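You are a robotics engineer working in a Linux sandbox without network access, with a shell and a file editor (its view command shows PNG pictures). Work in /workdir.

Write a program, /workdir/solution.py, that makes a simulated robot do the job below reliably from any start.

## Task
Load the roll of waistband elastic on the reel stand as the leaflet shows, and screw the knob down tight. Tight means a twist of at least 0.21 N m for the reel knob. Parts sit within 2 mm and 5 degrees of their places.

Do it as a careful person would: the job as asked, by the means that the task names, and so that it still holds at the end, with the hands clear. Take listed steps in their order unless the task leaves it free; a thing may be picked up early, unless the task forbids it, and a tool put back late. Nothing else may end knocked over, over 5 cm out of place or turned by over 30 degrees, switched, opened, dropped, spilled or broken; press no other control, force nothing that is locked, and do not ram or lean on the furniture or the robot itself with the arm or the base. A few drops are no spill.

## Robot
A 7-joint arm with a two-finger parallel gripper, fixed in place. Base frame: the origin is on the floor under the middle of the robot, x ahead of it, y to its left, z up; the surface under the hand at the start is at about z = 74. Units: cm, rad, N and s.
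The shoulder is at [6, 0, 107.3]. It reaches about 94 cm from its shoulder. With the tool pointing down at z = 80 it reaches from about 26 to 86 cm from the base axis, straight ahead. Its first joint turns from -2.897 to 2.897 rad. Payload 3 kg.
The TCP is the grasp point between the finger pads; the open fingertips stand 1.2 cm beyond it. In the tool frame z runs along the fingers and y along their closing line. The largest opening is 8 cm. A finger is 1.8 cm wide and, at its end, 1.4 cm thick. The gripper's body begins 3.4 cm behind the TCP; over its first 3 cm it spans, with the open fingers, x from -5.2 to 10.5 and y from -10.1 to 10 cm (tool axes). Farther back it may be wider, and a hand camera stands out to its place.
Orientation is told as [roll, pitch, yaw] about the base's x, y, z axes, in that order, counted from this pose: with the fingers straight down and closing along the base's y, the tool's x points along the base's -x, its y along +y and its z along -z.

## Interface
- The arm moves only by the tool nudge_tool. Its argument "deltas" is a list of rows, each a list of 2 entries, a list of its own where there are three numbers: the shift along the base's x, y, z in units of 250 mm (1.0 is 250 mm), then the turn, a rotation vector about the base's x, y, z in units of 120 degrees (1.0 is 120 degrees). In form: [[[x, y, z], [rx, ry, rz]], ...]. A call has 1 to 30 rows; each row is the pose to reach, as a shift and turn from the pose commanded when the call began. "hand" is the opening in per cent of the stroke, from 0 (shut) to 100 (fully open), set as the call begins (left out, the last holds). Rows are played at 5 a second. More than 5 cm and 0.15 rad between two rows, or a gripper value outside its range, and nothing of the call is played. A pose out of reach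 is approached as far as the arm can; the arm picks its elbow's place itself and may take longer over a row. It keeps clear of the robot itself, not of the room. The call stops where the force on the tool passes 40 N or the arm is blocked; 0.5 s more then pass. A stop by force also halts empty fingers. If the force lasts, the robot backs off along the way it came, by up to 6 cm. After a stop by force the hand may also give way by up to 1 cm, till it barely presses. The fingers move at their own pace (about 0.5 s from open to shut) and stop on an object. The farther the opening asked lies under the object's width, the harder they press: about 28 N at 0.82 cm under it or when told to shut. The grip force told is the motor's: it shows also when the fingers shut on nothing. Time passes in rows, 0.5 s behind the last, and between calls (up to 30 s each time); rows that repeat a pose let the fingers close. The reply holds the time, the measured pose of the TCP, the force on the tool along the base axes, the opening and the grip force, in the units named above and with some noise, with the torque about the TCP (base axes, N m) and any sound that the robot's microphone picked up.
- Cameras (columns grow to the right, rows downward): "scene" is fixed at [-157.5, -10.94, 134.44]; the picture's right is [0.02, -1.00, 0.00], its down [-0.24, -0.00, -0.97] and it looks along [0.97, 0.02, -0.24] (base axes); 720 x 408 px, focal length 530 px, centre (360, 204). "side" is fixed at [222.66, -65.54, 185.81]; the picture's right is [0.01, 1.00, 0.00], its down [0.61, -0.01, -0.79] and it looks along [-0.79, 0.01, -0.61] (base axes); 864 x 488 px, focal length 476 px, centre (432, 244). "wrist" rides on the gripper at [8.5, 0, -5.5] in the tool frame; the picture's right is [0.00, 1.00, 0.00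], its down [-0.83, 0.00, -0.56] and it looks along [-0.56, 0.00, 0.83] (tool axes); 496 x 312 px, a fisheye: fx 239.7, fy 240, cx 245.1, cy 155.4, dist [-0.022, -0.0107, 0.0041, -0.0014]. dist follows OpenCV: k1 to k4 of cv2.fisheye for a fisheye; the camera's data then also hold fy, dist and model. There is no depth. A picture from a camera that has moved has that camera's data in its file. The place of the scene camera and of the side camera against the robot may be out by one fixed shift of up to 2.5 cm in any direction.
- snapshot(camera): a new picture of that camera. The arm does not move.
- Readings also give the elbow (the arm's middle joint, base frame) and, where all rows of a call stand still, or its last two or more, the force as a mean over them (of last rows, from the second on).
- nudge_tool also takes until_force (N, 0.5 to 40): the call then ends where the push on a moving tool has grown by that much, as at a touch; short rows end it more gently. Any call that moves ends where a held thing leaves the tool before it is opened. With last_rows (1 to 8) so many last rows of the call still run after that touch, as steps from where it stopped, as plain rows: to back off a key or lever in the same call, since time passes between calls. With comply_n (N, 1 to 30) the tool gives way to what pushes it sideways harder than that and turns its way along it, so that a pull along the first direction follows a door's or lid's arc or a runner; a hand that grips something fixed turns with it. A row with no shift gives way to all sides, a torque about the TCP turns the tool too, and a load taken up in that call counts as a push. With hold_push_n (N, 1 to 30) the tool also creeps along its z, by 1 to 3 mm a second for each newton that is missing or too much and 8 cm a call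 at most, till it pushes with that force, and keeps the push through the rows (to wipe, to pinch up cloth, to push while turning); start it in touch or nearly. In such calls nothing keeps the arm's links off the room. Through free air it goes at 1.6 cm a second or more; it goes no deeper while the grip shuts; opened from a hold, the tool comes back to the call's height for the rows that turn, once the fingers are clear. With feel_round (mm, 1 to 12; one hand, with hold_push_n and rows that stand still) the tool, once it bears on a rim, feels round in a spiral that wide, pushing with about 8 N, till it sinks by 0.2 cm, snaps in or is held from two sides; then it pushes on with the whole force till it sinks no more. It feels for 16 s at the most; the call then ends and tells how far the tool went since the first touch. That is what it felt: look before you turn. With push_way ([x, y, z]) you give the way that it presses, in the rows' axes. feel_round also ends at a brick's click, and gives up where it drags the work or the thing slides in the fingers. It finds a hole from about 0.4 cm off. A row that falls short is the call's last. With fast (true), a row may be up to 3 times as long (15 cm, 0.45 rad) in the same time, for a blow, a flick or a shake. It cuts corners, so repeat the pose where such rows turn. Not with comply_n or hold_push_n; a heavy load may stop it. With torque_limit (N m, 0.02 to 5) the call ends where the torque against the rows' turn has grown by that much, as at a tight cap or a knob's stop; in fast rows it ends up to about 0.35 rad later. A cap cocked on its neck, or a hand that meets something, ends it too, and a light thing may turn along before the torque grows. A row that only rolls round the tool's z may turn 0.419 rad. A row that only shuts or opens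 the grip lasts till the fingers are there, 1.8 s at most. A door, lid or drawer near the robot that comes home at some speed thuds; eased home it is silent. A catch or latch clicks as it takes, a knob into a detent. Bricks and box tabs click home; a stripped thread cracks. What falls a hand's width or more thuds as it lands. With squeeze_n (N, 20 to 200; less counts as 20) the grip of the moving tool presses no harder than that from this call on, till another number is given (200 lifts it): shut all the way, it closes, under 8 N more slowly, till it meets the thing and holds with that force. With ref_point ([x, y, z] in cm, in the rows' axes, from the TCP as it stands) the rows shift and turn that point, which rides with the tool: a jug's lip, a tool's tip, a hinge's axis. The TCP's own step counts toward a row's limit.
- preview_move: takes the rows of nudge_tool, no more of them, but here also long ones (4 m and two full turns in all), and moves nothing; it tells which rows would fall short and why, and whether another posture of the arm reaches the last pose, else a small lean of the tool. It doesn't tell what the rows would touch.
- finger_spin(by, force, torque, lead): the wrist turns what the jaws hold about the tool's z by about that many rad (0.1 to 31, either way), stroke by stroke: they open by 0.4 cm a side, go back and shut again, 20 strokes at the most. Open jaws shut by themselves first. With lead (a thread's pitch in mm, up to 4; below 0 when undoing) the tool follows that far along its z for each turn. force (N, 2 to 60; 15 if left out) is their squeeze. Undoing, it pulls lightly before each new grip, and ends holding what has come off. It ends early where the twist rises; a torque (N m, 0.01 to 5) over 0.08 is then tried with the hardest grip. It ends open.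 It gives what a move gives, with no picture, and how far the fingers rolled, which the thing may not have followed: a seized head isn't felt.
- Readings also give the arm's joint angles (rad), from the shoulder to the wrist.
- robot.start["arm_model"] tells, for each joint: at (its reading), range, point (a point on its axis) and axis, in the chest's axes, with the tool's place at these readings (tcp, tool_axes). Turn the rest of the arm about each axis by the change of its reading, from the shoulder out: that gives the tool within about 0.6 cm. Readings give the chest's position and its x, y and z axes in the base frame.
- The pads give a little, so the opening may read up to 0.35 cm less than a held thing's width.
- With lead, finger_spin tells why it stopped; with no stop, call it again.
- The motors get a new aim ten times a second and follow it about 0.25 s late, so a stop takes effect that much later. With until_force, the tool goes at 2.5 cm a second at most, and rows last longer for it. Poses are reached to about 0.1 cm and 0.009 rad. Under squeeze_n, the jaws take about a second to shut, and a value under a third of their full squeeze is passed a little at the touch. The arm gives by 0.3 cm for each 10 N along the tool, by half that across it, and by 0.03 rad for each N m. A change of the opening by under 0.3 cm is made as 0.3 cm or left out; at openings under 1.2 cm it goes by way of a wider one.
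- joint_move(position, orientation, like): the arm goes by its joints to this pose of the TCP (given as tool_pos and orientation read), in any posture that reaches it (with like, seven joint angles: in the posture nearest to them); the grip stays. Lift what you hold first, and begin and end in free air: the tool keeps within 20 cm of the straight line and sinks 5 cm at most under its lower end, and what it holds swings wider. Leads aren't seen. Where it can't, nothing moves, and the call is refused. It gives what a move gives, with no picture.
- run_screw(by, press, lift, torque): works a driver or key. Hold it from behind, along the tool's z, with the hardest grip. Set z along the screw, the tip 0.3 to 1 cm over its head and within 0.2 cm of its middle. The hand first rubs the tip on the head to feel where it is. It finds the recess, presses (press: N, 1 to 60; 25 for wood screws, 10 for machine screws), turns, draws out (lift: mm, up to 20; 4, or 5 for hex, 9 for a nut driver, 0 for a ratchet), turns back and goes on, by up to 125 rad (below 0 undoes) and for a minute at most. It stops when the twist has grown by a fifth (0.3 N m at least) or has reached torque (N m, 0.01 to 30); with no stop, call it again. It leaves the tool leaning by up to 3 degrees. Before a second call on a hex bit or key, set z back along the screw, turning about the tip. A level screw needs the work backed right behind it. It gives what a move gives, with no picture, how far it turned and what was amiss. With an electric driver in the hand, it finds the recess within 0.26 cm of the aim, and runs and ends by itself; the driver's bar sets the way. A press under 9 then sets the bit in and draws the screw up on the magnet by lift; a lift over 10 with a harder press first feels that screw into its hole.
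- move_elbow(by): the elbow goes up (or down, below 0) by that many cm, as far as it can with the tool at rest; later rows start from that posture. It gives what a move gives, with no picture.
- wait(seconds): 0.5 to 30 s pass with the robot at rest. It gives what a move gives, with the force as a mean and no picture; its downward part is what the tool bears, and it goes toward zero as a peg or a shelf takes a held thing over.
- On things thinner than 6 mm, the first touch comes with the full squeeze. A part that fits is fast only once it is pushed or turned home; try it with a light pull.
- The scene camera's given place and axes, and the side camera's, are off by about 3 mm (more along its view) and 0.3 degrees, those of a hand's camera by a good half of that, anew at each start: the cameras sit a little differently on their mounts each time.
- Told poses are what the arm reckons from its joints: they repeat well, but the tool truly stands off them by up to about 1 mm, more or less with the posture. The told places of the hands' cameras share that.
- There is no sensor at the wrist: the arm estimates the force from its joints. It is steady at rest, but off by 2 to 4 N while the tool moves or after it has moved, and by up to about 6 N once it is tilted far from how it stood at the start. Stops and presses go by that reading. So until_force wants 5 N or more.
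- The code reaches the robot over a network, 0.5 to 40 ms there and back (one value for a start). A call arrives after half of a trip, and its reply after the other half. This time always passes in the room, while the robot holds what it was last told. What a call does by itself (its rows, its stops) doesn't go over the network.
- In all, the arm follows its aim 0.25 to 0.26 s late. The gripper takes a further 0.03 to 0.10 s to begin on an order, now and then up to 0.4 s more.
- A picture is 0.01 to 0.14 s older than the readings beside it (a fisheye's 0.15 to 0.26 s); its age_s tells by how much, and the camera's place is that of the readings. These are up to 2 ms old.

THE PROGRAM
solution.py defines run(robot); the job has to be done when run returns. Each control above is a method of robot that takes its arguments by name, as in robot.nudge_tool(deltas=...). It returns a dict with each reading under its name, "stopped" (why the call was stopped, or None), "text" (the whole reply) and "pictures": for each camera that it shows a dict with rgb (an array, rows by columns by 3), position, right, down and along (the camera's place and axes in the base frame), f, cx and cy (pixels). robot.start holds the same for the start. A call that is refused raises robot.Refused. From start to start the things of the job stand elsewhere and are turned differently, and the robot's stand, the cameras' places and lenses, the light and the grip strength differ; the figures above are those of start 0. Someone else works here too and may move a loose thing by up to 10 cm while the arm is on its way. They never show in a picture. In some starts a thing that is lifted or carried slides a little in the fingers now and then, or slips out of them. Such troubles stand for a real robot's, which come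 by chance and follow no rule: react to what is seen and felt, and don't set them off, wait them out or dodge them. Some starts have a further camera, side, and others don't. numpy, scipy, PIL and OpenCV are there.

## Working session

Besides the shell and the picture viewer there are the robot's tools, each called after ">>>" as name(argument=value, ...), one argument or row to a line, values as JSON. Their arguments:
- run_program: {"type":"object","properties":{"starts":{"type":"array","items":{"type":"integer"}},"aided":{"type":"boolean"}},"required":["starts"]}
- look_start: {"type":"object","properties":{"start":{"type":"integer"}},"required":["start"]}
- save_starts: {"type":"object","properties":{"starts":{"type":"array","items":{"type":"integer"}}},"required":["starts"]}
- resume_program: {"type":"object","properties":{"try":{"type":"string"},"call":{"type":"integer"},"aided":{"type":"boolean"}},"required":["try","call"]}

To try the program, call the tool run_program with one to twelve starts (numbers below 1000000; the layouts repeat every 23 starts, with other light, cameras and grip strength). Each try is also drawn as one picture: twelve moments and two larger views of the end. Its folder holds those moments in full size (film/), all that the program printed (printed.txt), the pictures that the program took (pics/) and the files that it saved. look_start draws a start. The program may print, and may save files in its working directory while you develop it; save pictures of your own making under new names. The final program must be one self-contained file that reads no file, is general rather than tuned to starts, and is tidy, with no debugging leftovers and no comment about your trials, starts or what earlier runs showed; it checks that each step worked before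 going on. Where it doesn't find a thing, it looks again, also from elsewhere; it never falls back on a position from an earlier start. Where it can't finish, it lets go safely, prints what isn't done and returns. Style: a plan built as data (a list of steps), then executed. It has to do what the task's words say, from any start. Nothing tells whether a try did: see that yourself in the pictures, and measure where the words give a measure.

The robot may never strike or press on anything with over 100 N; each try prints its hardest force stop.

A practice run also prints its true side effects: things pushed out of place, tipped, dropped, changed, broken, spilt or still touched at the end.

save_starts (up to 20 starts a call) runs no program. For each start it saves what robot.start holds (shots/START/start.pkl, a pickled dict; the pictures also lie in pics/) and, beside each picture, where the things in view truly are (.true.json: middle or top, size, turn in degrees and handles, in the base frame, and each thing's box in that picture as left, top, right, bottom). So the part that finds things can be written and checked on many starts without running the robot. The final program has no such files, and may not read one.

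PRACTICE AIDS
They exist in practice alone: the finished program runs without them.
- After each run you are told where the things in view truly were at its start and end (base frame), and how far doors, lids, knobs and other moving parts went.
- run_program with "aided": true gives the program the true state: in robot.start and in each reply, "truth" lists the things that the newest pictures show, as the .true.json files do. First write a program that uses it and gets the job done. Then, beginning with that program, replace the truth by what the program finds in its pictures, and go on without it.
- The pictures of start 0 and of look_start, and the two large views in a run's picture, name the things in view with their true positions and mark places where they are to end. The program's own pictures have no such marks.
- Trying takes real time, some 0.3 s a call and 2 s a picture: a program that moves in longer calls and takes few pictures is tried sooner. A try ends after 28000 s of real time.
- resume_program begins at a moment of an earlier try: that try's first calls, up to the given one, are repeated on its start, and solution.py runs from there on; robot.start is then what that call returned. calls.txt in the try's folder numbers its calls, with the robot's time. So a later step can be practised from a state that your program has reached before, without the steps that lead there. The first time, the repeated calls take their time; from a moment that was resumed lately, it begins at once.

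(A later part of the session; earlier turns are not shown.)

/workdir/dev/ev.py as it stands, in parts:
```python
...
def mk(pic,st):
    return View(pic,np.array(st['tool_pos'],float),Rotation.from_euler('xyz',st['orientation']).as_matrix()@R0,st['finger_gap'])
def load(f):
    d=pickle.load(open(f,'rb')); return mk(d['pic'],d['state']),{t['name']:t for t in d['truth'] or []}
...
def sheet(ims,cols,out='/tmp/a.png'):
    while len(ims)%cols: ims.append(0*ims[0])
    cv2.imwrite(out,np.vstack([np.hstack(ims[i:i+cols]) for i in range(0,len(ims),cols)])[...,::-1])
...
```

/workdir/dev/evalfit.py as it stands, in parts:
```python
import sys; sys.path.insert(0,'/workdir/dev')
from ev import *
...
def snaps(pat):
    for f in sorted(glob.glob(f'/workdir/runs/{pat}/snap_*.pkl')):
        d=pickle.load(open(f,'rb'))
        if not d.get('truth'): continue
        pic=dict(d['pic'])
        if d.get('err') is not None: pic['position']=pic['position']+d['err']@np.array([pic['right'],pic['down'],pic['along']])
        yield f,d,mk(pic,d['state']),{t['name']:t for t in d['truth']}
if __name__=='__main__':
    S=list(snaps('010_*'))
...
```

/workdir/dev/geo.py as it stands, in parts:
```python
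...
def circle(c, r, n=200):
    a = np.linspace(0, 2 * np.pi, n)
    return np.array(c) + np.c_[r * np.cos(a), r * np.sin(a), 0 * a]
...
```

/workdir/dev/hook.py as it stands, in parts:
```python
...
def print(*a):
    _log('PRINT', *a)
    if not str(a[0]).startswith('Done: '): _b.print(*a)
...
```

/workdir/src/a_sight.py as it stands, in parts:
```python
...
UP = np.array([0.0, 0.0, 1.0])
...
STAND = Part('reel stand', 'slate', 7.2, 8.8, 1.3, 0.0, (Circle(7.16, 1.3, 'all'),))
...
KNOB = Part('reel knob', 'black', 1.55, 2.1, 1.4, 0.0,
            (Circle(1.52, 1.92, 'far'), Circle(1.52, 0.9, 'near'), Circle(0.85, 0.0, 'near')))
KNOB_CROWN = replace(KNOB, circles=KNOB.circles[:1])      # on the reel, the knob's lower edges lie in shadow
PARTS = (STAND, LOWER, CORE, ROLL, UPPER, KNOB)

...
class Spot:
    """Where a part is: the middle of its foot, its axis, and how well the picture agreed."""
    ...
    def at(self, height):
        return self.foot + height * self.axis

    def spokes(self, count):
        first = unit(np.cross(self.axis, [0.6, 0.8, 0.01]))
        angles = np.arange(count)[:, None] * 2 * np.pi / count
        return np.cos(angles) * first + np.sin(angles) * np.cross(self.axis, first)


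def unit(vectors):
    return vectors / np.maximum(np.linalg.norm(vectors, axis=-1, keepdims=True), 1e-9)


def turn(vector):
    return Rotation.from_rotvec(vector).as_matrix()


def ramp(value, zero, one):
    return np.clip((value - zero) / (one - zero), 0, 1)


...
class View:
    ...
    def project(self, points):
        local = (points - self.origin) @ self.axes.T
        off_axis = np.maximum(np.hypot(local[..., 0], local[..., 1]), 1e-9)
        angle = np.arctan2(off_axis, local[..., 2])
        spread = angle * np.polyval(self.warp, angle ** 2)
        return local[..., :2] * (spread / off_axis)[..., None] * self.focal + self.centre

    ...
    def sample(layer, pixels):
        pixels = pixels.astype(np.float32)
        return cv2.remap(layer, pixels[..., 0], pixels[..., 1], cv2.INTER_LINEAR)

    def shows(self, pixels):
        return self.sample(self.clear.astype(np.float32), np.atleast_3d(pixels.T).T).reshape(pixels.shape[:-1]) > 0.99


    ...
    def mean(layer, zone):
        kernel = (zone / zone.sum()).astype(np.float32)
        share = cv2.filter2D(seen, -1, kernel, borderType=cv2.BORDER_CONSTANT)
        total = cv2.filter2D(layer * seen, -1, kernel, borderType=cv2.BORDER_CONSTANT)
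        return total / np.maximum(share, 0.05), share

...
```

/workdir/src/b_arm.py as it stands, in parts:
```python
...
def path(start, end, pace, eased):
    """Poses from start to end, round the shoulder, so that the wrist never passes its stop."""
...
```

View /workdir/runs/017_start1000/film.png

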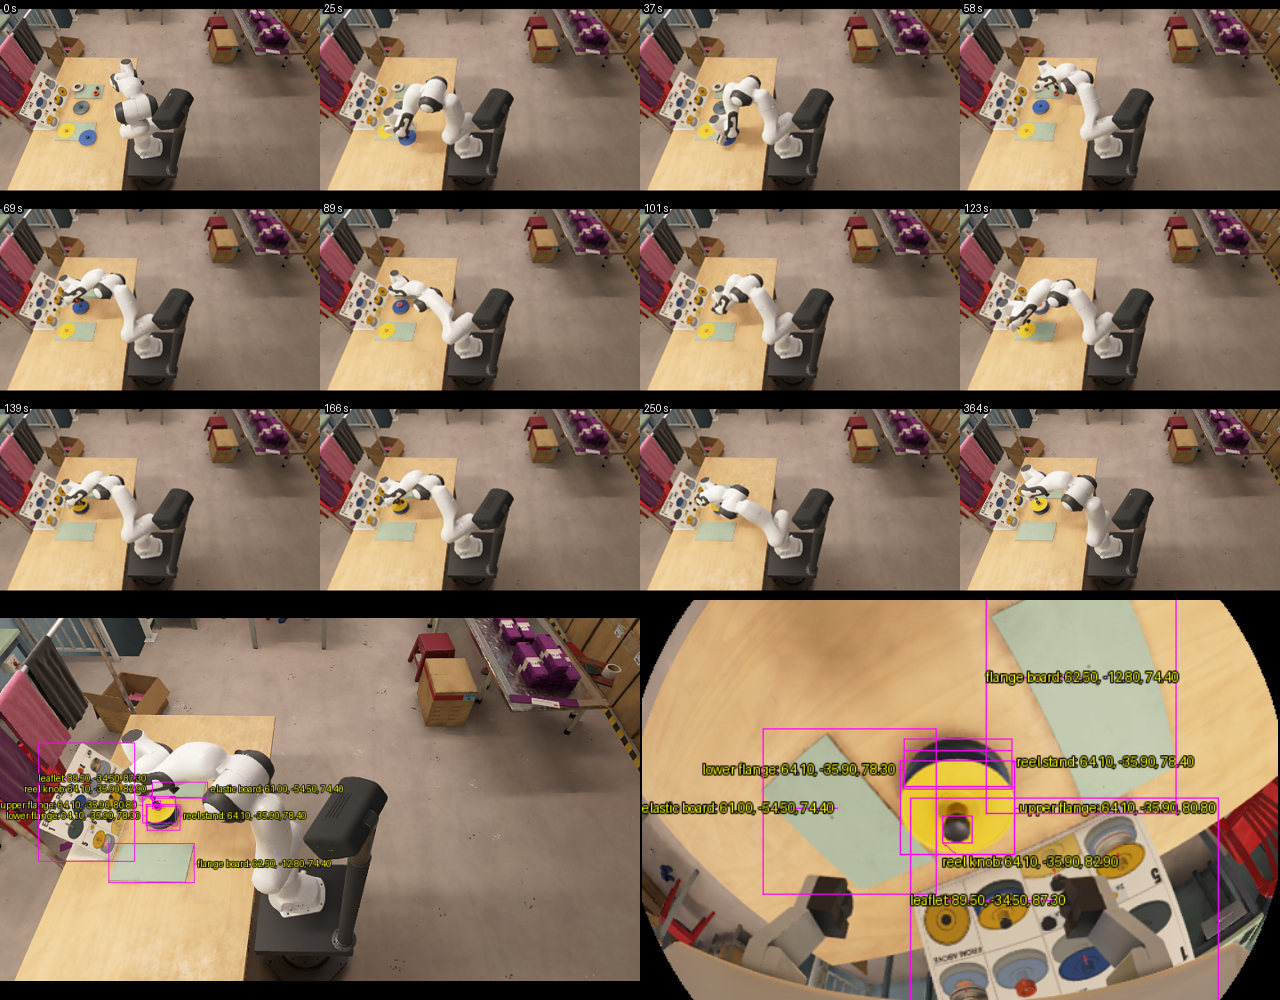

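```bash
cd /workdir && ls runs/017_start1000 | head -80 | tr '\n' ' '; ls runs/017_start1000/pics | head -8; ls /tmp/*.png pics | head -40; python3 - <<'E'
import pickle,glob
f=sorted(glob.glob('/workdir/runs/011_start5/snap_*.pkl'))[-1]
d=pickle.load(open(f,'rb'))
for t in d['truth']: print(t)
E
```

```text
calls.txt film film.png log.txt pics printed.txt snap_000.pkl snap_001.pkl snap_002.pkl snap_003.pkl snap_004.pkl snap_005.pkl snap_006.pkl snap_007.pkl snap_008.pkl snap_009.pkl snap_010.pkl snap_011.pkl snap_012.pkl snap_013.pkl snap_014.pkl snap_015.pkl snap_016.pkl snap_017.pkl snap_018.pkl snap_019.pkl snap_020.pkl snap_021.pkl snap_022.pkl snap_023.pkl snap_024.pkl snap_025.pkl snap_026.pkl snap_027.pkl snap_028.pkl snap_029.pkl snap_030.pkl snap_031.pkl snap_032.pkl snap_033.pkl snap_034.pkl snap_035.pkl snap_036.pkl snap_037.pkl snap_038.pkl snap_039.pkl snap_040.pkl snap_041.pkl snap_042.pkl snap_043.pkl snap_044.pkl snap_045.pkl snap_046.pkl snap_047.pkl snap_048.pkl solution.py 000_scene.json
000_scene.png
000_side.json
000_side.png
000_wrist.json
000_wrist.png
002_wrist.json
002_wrist.png
/tmp/a.png
/tmp/b.png
/tmp/scene.png
/tmp/side.png
/tmp/w0.png
/tmp/w1.png

pics:
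{'name': 'reel stand', 'centre': [63.7, -24.6, 78.4], 'size': [14.4, 14.4, 8.8], 'yaw': -86.0, 'tilt': 0, 'foot_top_z': [74.0, 82.8]}
{'name': 'lower flange', 'centre': [63.7, -24.6, 78.3], 'size': [14.0, 14.0, 2.6], 'yaw': -92.0, 'tilt': 0, 'foot_top_z': [77.0, 79.6]}
{'name': 'reel core', 'centre': [63.7, -24.7, 78.5], 'size': [5.0, 5.0, 2.5], 'yaw': -70.0, 'tilt': 0, 'foot_top_z': [77.3, 79.8]}
{'name': 'elastic roll', 'centre': [63.7, -24.6, 78.5], 'size': [11.1, 11.1, 2.5], 'yaw': -56.0, 'tilt': 0, 'foot_top_z': [77.3, 79.8]}
{'name': 'upper flange', 'centre': [63.7, -24.6, 80.8], 'size': [14.0, 14.0, 2.1], 'yaw': -111.0, 'tilt': 0, 'foot_top_z': [79.8, 81.9]}
{'name': 'reel knob', 'centre': [63.7, -24.6, 82.9], 'size': [3.2, 3.2, 2.1], 'yaw': -105.0, 'tilt': 0, 'foot_top_z': [81.9, 84.0]}
{'name': 'flange board', 'centre': [62.5, -4.5, 74.4], 'size': [17.0, 31.0, 0.8], 'yaw': -90.0, 'tilt': 0, 'foot_top_z': [74.0, 74.8]}
{'name': 'elastic board', 'centre': [61.0, -44.5, 74.4], 'size': [17.0, 26.0, 0.8], 'yaw': -90.0, 'tilt': 0, 'foot_top_z': [74.0, 74.8]}
{'name': 'leaflet', 'centre': [89.5, -24.5, 87.3], 'size': [42.0, 19.3, 26.5], 'yaw': -90.0, 'tilt': 0, 'foot_top_z': [74.0, 100.5]}
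```

```bash
cd /workdir && python3 - <<'E'
import sys; sys.path.insert(0,'dev')
from ev import *
# rectify the leaflet from the survey pictures
best=None; ims=[]
for f in ['runs/017_start1000/snap_001.pkl','runs/017_start1000/snap_048.pkl','runs/017_start1003/snap_000.pkl','runs/017_start1005/snap_000.pkl']:
    d=pickle.load(open(f,'rb')); v=mk(d['pic'],d['state']); print(f,d['who'],d['state']['tool_pos'])
    ims.append(cv2.resize(v.image.astype(np.uint8),None,fx=2,fy=2,interpolation=cv2.INTER_CUBIC)[::-1,::-1])
sheet(ims,2)
E
```

```text
runs/017_start1000/snap_001.pkl look<look<look_over [47.6, -25.92, 112.03]
runs/017_start1000/snap_048.pkl look<look<knob_height [64.07, -35.87, 88.82]
runs/017_start1003/snap_000.pkl look<look<look_over [40.44, -34.86, 112.0]
runs/017_start1005/snap_000.pkl look<look<look_over [54.98, 0.36, 111.94]
```

View /tmp/a.png

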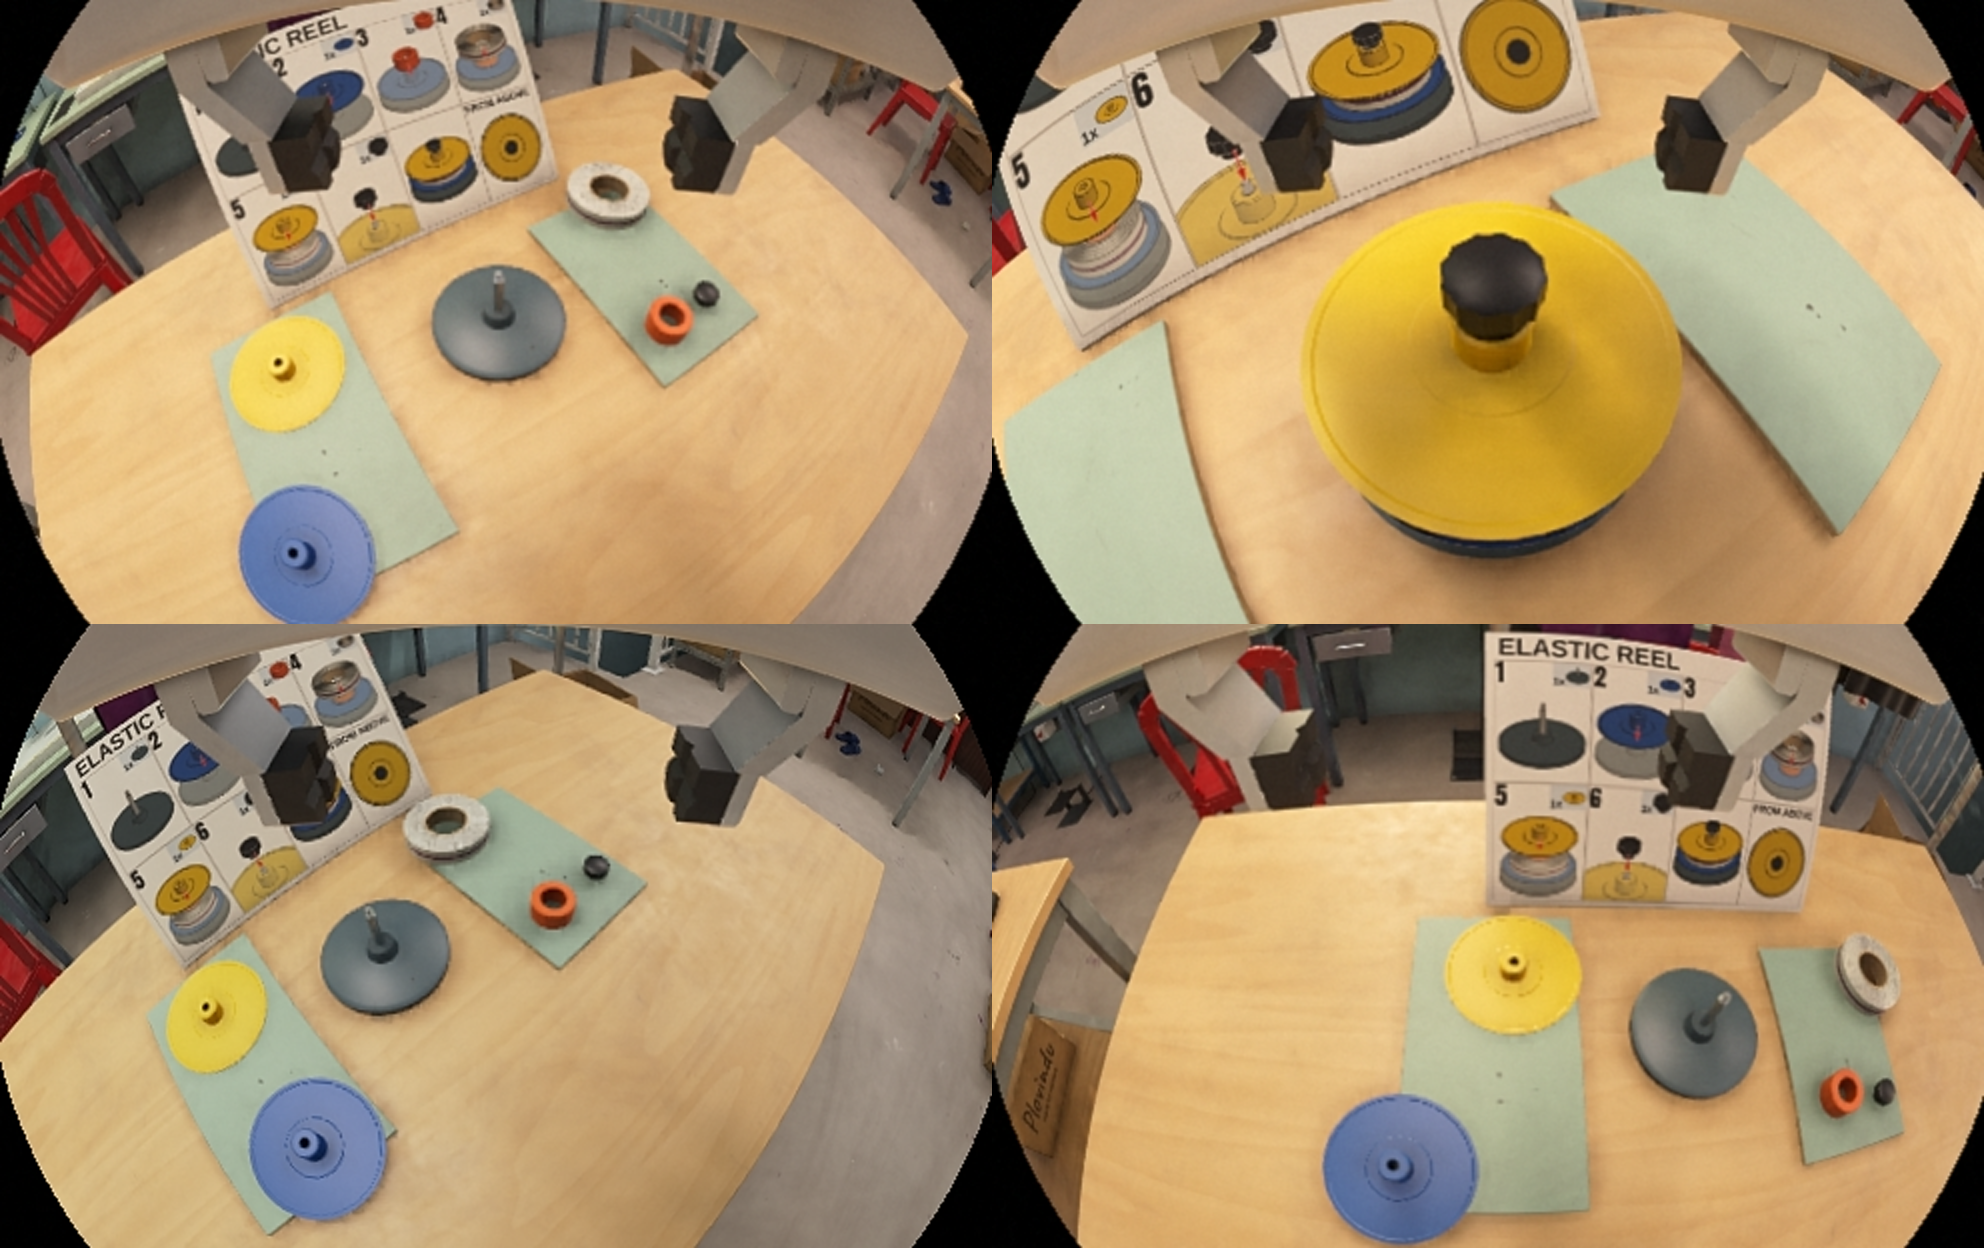

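```bash
cd /workdir && python3 - <<'E'
import pickle,glob,numpy as np
names=['reel stand','lower flange','reel core','elastic roll','upper flange','reel knob']
rows=[]
for r in sorted(glob.glob('runs/0[01]*')):
    T={}
    for f in sorted(glob.glob(r+'/snap_*.pkl')):
        d=pickle.load(open(f,'rb'))
        for t in d.get('truth') or []: T[t['name']]=t
    if all(n in T for n in names[:5]) and abs(T['upper flange']['centre'][2]-80.8)<.15:
        s=np.array(T['reel stand']['centre'][:2]); b=np.arctan2(s[1],s[0]-6); R=np.array([[np.cos(b),np.sin(b)],[-np.sin(b),np.cos(b)]])
        o=[np.array(T[n]['centre'][:2])-s for n in names[1:5]]
        print(r,[tuple((10*x).round().astype(int).tolist()) for x in o]); rows.append([R@x for x in o])
a=np.array(rows); print(a.mean(0).round(3)); print(a.std(0).round(3))
E
grep -h "is_home" runs/017_start100[12]/log.txt | grep fit | cut -c1-150; grep -h "fit reel stand" runs/017_start100[12]/log.txt | cut -c1-150
```

```text
runs/007_start20 [(0, 0), (0, -1), (0, -1), (0, 0)]
runs/008_start20 [(0, 0), (0, -1), (0, -1), (0, 0)]
runs/010_start46 [(-1, 1), (-1, 1), (-2, 1), (0, 0)]
runs/010_start48 [(0, 0), (0, -1), (1, -1), (0, 0)]
runs/010_start61 [(0, 0), (1, 0), (1, 0), (0, 0)]
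runs/011_start5 [(0, 0), (0, -1), (0, 0), (0, 0)]
runs/011_start59 [(0, 0), (-1, 1), (-1, 1), (0, 1)]
runs/015_start70 [(0, 1), (0, 1), (1, 2), (0, 0)]
runs/015_start73 [(-1, 0), (-1, 0), (-2, 0), (0, 0)]
runs/015_start75 [(0, -1), (0, 0), (0, 0), (0, -1)]
runs/015_start78 [(0, 0), (-1, 0), (-2, 1), (0, 0)]
runs/015_start79 [(0, 0), (-1, 0), (0, 0), (0, 1)]
runs/015_start83 [(0, 0), (0, 0), (0, 0), (-1, 0)]
runs/015_start88 [(-1, 0), (-1, -1), (-2, -1), (0, 0)]
runs/015_start90 [(0, 0), (-1, 0), (-2, 0), (-1, 0)]
[[-0.007  0.001]
 [-0.    -0.012]
 [-0.002 -0.008]
 [-0.015 -0.002]]
[[0.05  0.038]
 [0.066 0.078]
 [0.109 0.106]
 [0.047 0.03 ]]
   fit lower flange is_home 1 [ 62.44 -28.37  76.92] tilt [-0.02  0.02] q 0.97 moved [-0.03  0.05 -0.05] 
   fit reel core is_home 1 [ 62.35 -28.32  77.35] tilt [-0.27  0.24] q 0.91 moved [-0.11  0.08  0.08] 
   fit elastic roll is_home 1 [ 62.36 -28.44  77.31] tilt [-0.12 -0.41] q 0.90 moved [-0.05 -0.02  0.04] 
   fit upper flange is_home 1 [ 62.46 -28.47  79.71] tilt [-0.11  0.12] q 1.00 moved [ 0.05  0.08 -0.06] 
   fit lower flange is_home 1 [ 64.71 -40.43  76.96] tilt [0.19 0.12] q 0.99 moved [-0.03 -0.02  0.  ] 
   fit reel core is_home 1 [ 64.64 -40.41  77.4 ] tilt [-0.24  0.17] q 0.91 moved [-0.12  0.03  0.14] 
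   fit elastic roll is_home 1 [ 64.61 -40.48  77.39] tilt [0.14 0.27] q 0.87 moved [-0.05 -0.    0.13] 
   fit upper flange is_home 1 [ 64.68 -40.41  79.76] tilt [0.03 0.31] q 0.98 moved [0.03 0.07 0.  ] 
   fit reel stand sight 1 [ 62.29 -28.34  73.86] tilt [ 0.06 -0.34] q 0.92 moved [ 0.12 -0.47 -0.14] 
   fit reel stand sight 1 [ 62.03 -28.39  74.  ] tilt [-1.09  0.38] q 1.00 moved [-0.12 -0.11  0.  ] 
   fit reel stand sight 1 [ 54.97 -53.45  74.02] tilt [-0.07 -0.05] q 0.21 moved [-0.18 -0.91  0.02] 
   fit reel stand sight 1 [ 62.45 -28.41  73.97] tilt [-0.25  0.06] q 1.00 moved [ 0.06  0.04 -0.03] 
   fit reel stand sight 1 [ 60.42 -50.    73.81] tilt [ 0.03 -0.02] q 0.29 moved [ 0.29  1.45 -0.19] 
   fit reel stand sight 1 [ 87.78 -13.92  74.2 ] tilt [-0.6 -0.3] q 0.18 moved [ 0.89 -0.23  0.2 ] 
   fit reel stand sight 1 [ 85.74 -37.44  73.56] tilt [ 0.62 -0.16] q 0.18 moved [-1.14  0.   -0.44] 
   fit reel stand track_stand 1 [ 62.49 -28.4   73.97] tilt [ 0.01 -0.  ] q 1.00 moved [0.05 0.01 0.  ] 
   fit reel stand track_stand 1 [ 62.47 -28.42  73.97] tilt [ 0.01 -0.  ] q 1.00 moved [-0.02 -0.01  0.  ] 
   fit reel stand sight 1 [ 64.36 -40.65  73.98] tilt [ 0.63 -0.2 ] q 0.96 moved [ 0.22  0.11 -0.02] 
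   fit reel stand sight 1 [ 84.69 -46.06  73.84] tilt [ 0.1  -0.05] q 0.19 moved [-0.95 -0.05 -0.16] 
   fit reel stand sight 1 [ 64.71 -40.4   73.96] tilt [0.1  0.24] q 1.00 moved [-0.06 -0.   -0.04] 
   fit reel stand sight 1 [ 85.93 -44.98  73.97] tilt [-0.12  0.08] q 0.10 moved [-0.59  0.41 -0.03] 
   fit reel stand track_stand 1 [ 64.73 -40.41  73.96] tilt [-0.  0.] q 1.00 moved [ 0.03 -0.02 -0.  ] 
   fit reel stand track_stand 1 [ 64.74 -40.41  73.96] tilt [0. 0.] q 1.00 moved [ 0. -0.  0.] 
   fit reel stand track_stand 1 [ 64.74 -40.41  73.96] tilt [0. 0.] q 1.00 moved [0. 0. 0.] 
```

```bash
cd /workdir && python3 - <<'E'
import sys; sys.path.insert(0,'dev')
from evalfit import *
ims=[]
for pat,lo,hi in (('015_start83',33,46),('016_start5',0,20)):
  for f,d,v,T in snaps(pat):
    n=int(f[-7:-4])
    if not lo<=n<=hi or 'reel knob' not in T: continue
    k=T['reel knob']; c=np.array(k['centre']); p=v.project(c); dist=np.linalg.norm(v.origin-c); half=3.2*240/dist
    if not(0<p[0]<496 and 0<p[1]<312): continue
    s=130/half; M=np.array([[s,0,130-s*p[0]],[0,s,130-s*p[1]]])
    im=cv2.warpAffine((255*(v.image/255)**0.7),M,(260,260),flags=cv2.INTER_CUBIC).clip(0,255).astype(np.uint8)[::-1,::-1].copy()
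    phi=np.degrees(np.arccos((v.origin-c)[2]/dist))
    cv2.putText(im,'%s %d t%d d%.0f a%.0f'%(pat[-2:],n,k['tilt'],dist,phi),(3,14),0,.5,(255,0,255),1); ims.append(im)
print(len(ims)); sheet(ims[:24],6)
E
```

```text
27
```

View /tmp/a.png

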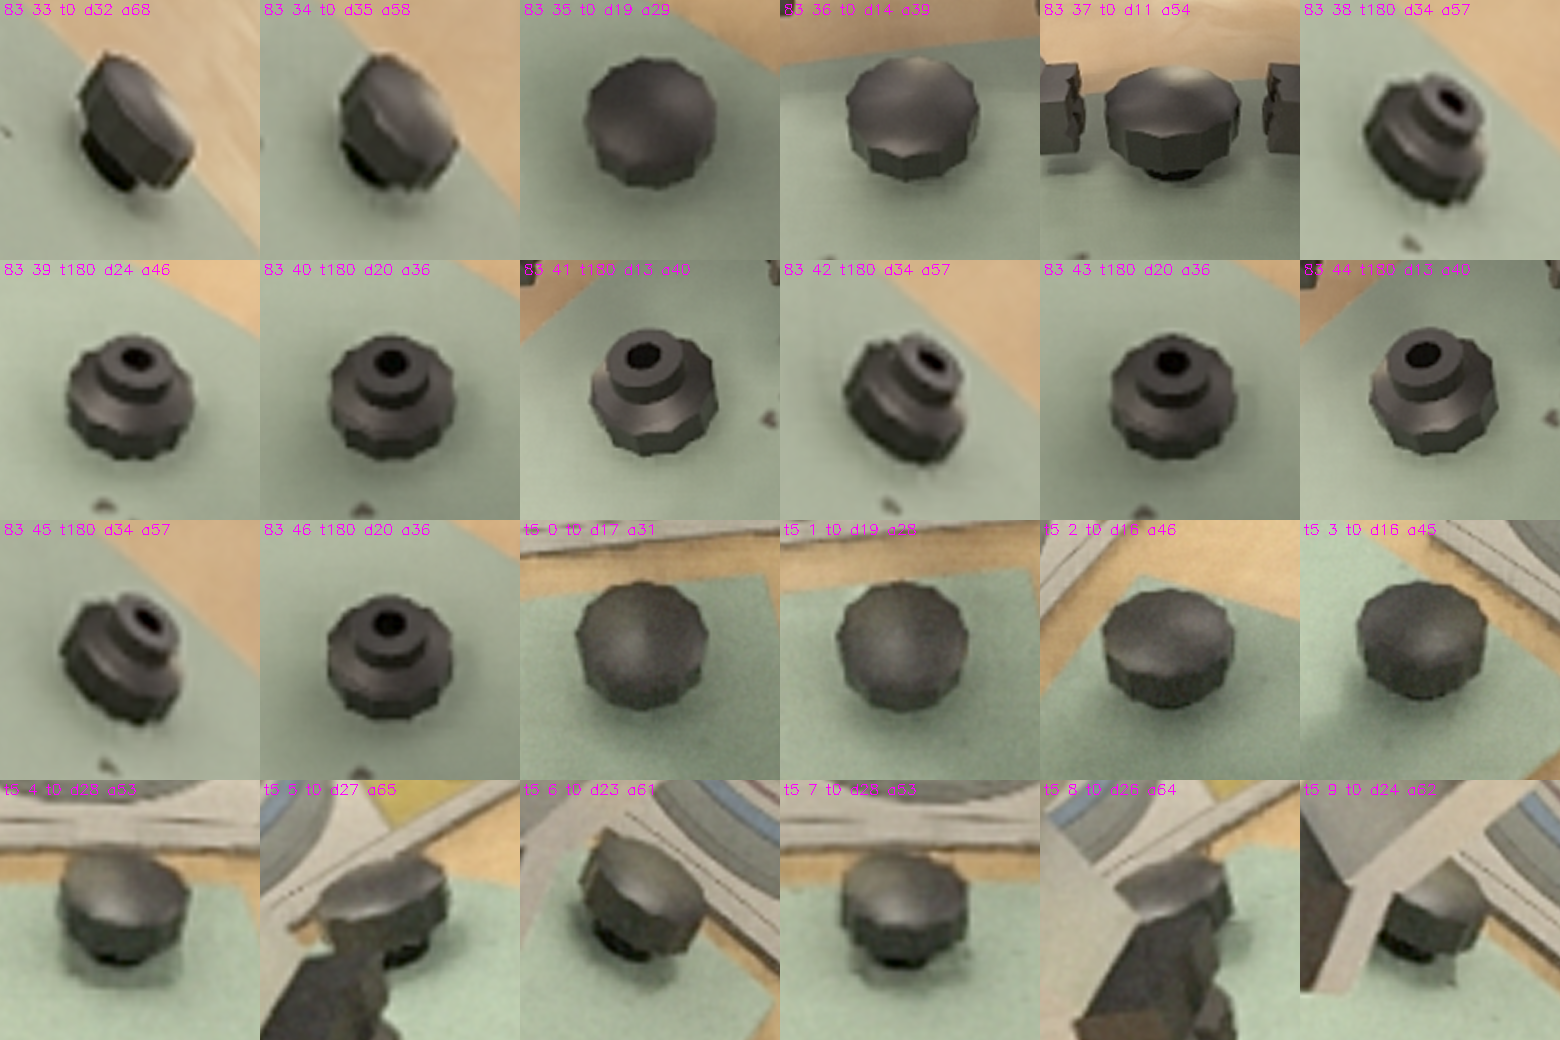

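```bash
cd /workdir && cat >> src/a_sight.py <<'E'


def knob_points(spot):
    """Points on the corners of the knob's outline."""
    return np.vstack([spot.at(height) + radius * spot.spokes(24) for radius, height in KNOB_OUTLINE])


def black_blot(view, middle):
    """The pixels, as columns and rows, of the largest black blot about a point."""
    rows, columns = np.indices(view.clear.shape)
    centre, size = view.project(middle), 2.8 * view.focal[0] / np.linalg.norm(view.origin - middle)
    black = view.clear * (view.colours['black'] > 0.5) * (np.hypot(columns - centre[0], rows - centre[1]) < size)
    labels = cv2.connectedComponents(black)[1]
    largest = np.bincount(labels[black > 0], minlength=1).argmax()
    return np.argwhere((labels == largest) & (black > 0))[:, ::-1]


def knob_lying(views, middle):
    """How the knob lies, whichever way up: by its outline, and by the black bore in its foot. None if unseen."""
    angles = np.arange(32) * np.pi / 16
    fan = np.array([np.cos(angles), np.sin(angles)])
    seen = []
    for view in views:
        blot = black_blot(view, middle)
        if len(blot) > 60:
            ends = blot[(blot @ fan).argmax(axis=0)]
            light = cv2.GaussianBlur(view.image.mean(axis=2), (0, 0), 1.0)
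            seen.append((view, np.sum(ends * fan.T, axis=1) + 0.4, view.shows(ends + 2 * fan.T),
                         light / np.median(light[blot[:, 1], blot[:, 0]])))
    if len(seen) < 2:
        return None

    def placed(x, axis):
        axis = unit(axis + x[3:] @ Spot(middle, axis).spokes(4)[:2])
        return Spot(middle + x[:3] - KNOB.face * axis, axis)

    def misses(x, axis):
        points = knob_points(placed(x, axis))
        return np.concatenate([((view.project(points) @ fan).max(axis=0) - reach)[free]
                               for view, reach, free, _ in seen] + [x[:3], 8 * x[3:]])

    fits = []
    for axis in [UP, -UP] + [turn(heading * UP) @ turn([0, tilt, 0]) @ UP for heading in angles[::4] for tilt in (0.85, 1.6)]:
        fit = least_squares(misses, np.zeros(5), args=(axis,), loss='soft_l1', max_nfev=25)
        spot, cost = placed(fit.x, axis), fit.cost / len(fit.fun)
        for view, _, _, light in seen:
            if unit(spot.foot - view.origin) @ spot.axis > 0.5:
                cost += 0.3 * (ramp(view.sample(light, view.project(spot.foot)[None, None])[0, 0], 0.5, 0.8) - 0.5)
        spot.quality = 1 - cost
        fits.append(spot)
    return max(fits, key=lambda spot: spot.quality)
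E
python3 - <<'E'
import re
p='/workdir/src/a_sight.py'; s=open(p).read()
s=s.replace("PARTS = (STAND,","KNOB_OUTLINE = ((0.85, 0.0), (1.55, 0.9), (1.55, 1.9), (0.6, 2.08))      # radius and height of its corners\nPARTS = (STAND,")
open(p,'w').write(s)
E
cat > dev/knobfit.py <<'E'
import sys; sys.path.insert(0,'/workdir/dev')
from evalfit import *
def crop(v,c,s,text):
    p=v.project(c); dist=np.linalg.norm(v.origin-c); k=130/(3.2*240/dist); M=np.array([[k,0,130-k*p[0]],[0,k,130-k*p[1]]])
    im=255*(v.image/255)**0.7; im[v.clear==0]=im[v.clear==0]*.6+[0,60,0]
    b=black_blot(v,c)
    im=cv2.warpAffine(im,M,(260,260),flags=cv2.INTER_CUBIC).clip(0,255).astype(np.uint8)
    f=lambda P:(P@M[:,:2].T+M[:,2]).round().astype(np.int32)
    if len(b): cv2.polylines(im,[cv2.convexHull(f(b))],True,(255,255,0),1)
    if s:
        for q in f(v.project(knob_points(s))): cv2.circle(im,tuple(q.tolist()),1,(255,0,255),-1)
    im=im[::-1,::-1].copy(); cv2.putText(im,text,(3,14),0,.5,(0,0,255),1); return im
if __name__=='__main__':
    ims=[]
    for pat,groups in (('015_start83',[(34,35,36),(35,36),(38,39,40),(40,41),(42,43,44)]),('016_start5',[(1,2,3),(10,11,12)])):
        S={int(f[-7:-4]):(v,T) for f,d,v,T in snaps(pat)}
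        for g in groups:
            k=S[g[0]][1]['reel knob']; c=np.array(k['centre'])+[.3,-.3,.2]
            t=time.time(); s=knob_lying([S[i][0] for i in g],c)
            print(pat,g,k['tilt'],k['centre'],s and (s.at(1.05).round(2),np.degrees(np.arccos(s.axis[2])).round(),round(s.quality,2)),round(time.time()-t,1))
            ims+=[crop(S[i][0],c,s,'%d t%d'%(i,k['tilt'])) for i in g]
    sheet(ims,7)
E
python3 dev/knobfit.py
```

```text
015_start83 (34, 35, 36) 0 [53.5, -64.0, 75.8] (array([ 53.34, -63.81,  75.91]), np.float64(12.0), np.float64(-0.23)) 0.7
015_start83 (35, 36) 0 [53.5, -64.0, 75.8] (array([ 53.49, -63.87,  76.22]), np.float64(52.0), np.float64(-0.42)) 0.6
015_start83 (38, 39, 40) 180 [59.8, -62.5, 75.8] (array([ 59.56, -62.21,  76.01]), np.float64(174.0), np.float64(1.0)) 0.7
015_start83 (40, 41) 180 [59.8, -62.5, 75.8] (array([ 59.66, -62.38,  75.94]), np.float64(175.0), np.float64(0.66)) 0.6
015_start83 (42, 43, 44) 180 [59.8, -62.5, 75.8] (array([ 59.63, -62.39,  75.89]), np.float64(172.0), np.float64(0.79)) 0.7
016_start5 (1, 2, 3) 0 [75.1, -9.1, 75.8] (array([75.09, -8.97, 75.64]), np.float64(43.0), np.float64(-1.4)) 0.7
016_start5 (10, 11, 12) 47 [76.6, -6.0, 76.1] None 0.0
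```

View /tmp/a.png

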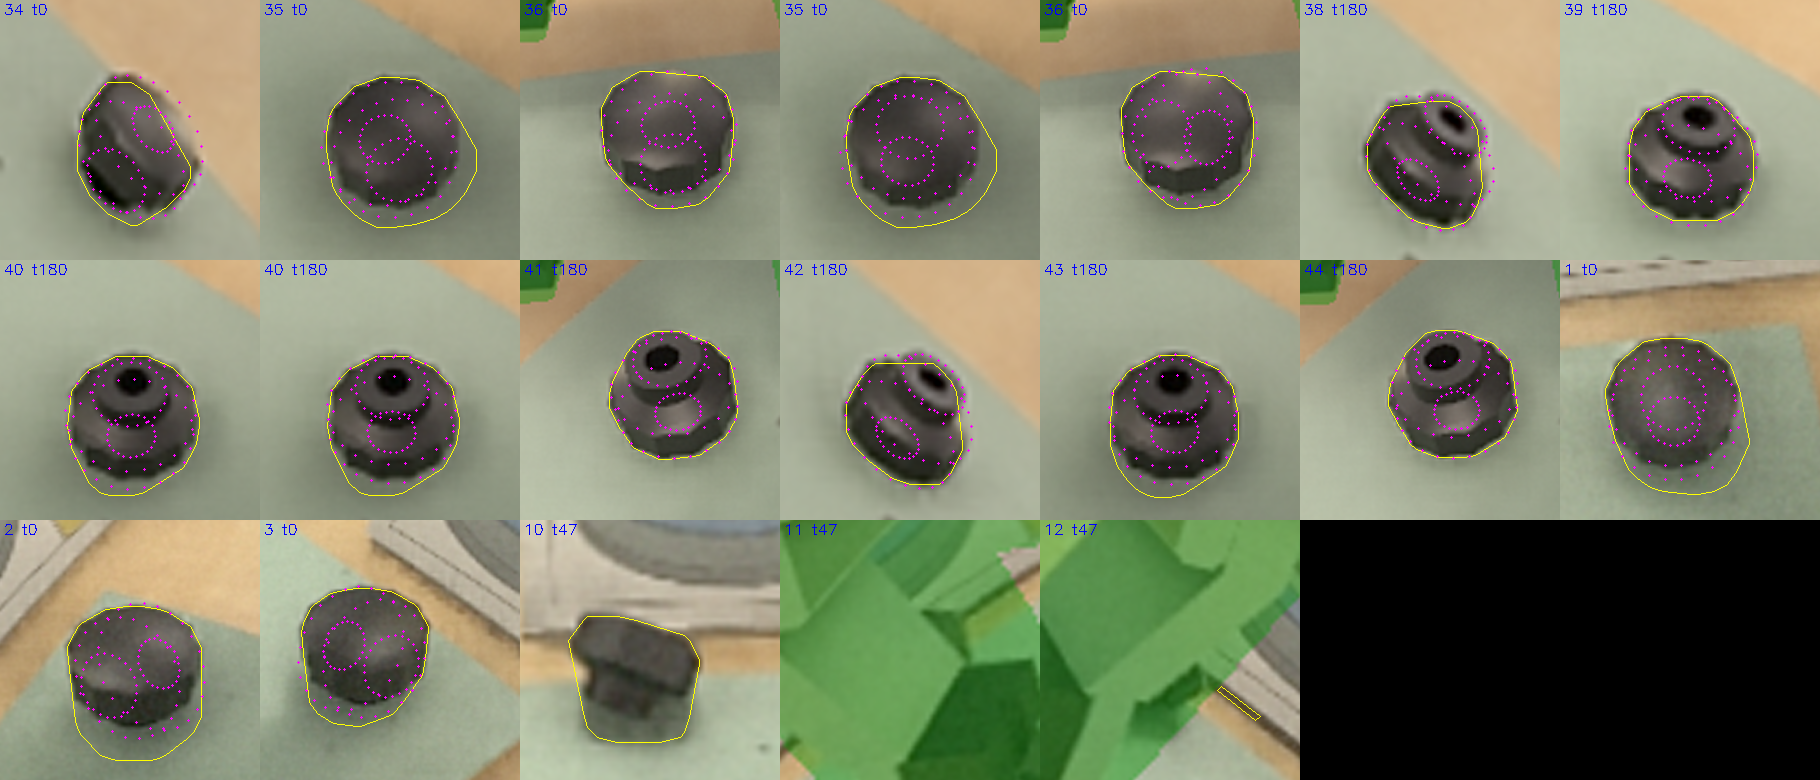

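```bash
cd /workdir && python3 - <<'E'
p='/workdir/src/a_sight.py'; s=open(p).read()
a=s.index('def black_blot'); b=s.index('def knob_lying')
s=s[:a]+'''def black_blot(view, middle):
    """The pixels, as columns and rows, on the sharp edges of the largest black blot about a point."""
    rows, columns = np.indices(view.clear.shape)
    centre, size = view.project(middle), 2.8 * view.focal[0] / np.linalg.norm(view.origin - middle)
    black = view.clear * (view.colours['black'] > 0.2) * (np.hypot(columns - centre[0], rows - centre[1]) < size)
    labels = cv2.connectedComponents(black)[1]
    largest = np.bincount(labels[black > 0], minlength=1).argmax()
    light = cv2.GaussianBlur(view.image.mean(axis=2), (0, 0), 0.7) + 8
    ring = cv2.getStructuringElement(cv2.MORPH_ELLIPSE, (5, 5))
    lightest, darkest = cv2.dilate(light, ring), cv2.erode(light, ring)
    sharp = (darkest < 0.7 * lightest) & (light < (lightest + darkest) / 2)
    return np.argwhere((labels == largest) & (black > 0) & sharp)[:, ::-1]


'''+s[b:]
open(p,'w').write(s)
E
python3 dev/knobfit.py
```

```text
015_start83 (34, 35, 36) 0 [53.5, -64.0, 75.8] (array([ 53.42, -63.96,  75.93]), np.float64(2.0), np.float64(0.68)) 0.7
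015_start83 (35, 36) 0 [53.5, -64.0, 75.8] (array([ 53.42, -63.92,  76.02]), np.float64(2.0), np.float64(0.93)) 0.6
015_start83 (38, 39, 40) 180 [59.8, -62.5, 75.8] (array([ 59.7 , -62.47,  75.85]), np.float64(176.0), np.float64(1.29)) 0.6
015_start83 (40, 41) 180 [59.8, -62.5, 75.8] (array([ 59.7 , -62.46,  75.95]), np.float64(180.0), np.float64(1.21)) 0.7
015_start83 (42, 43, 44) 180 [59.8, -62.5, 75.8] (array([ 59.68, -62.47,  75.92]), np.float64(177.0), np.float64(1.18)) 0.7
016_start5 (1, 2, 3) 0 [75.1, -9.1, 75.8] (array([75.03, -8.91, 75.77]), np.float64(1.0), np.float64(0.87)) 0.7
016_start5 (10, 11, 12) 47 [76.6, -6.0, 76.1] None 0.0
```

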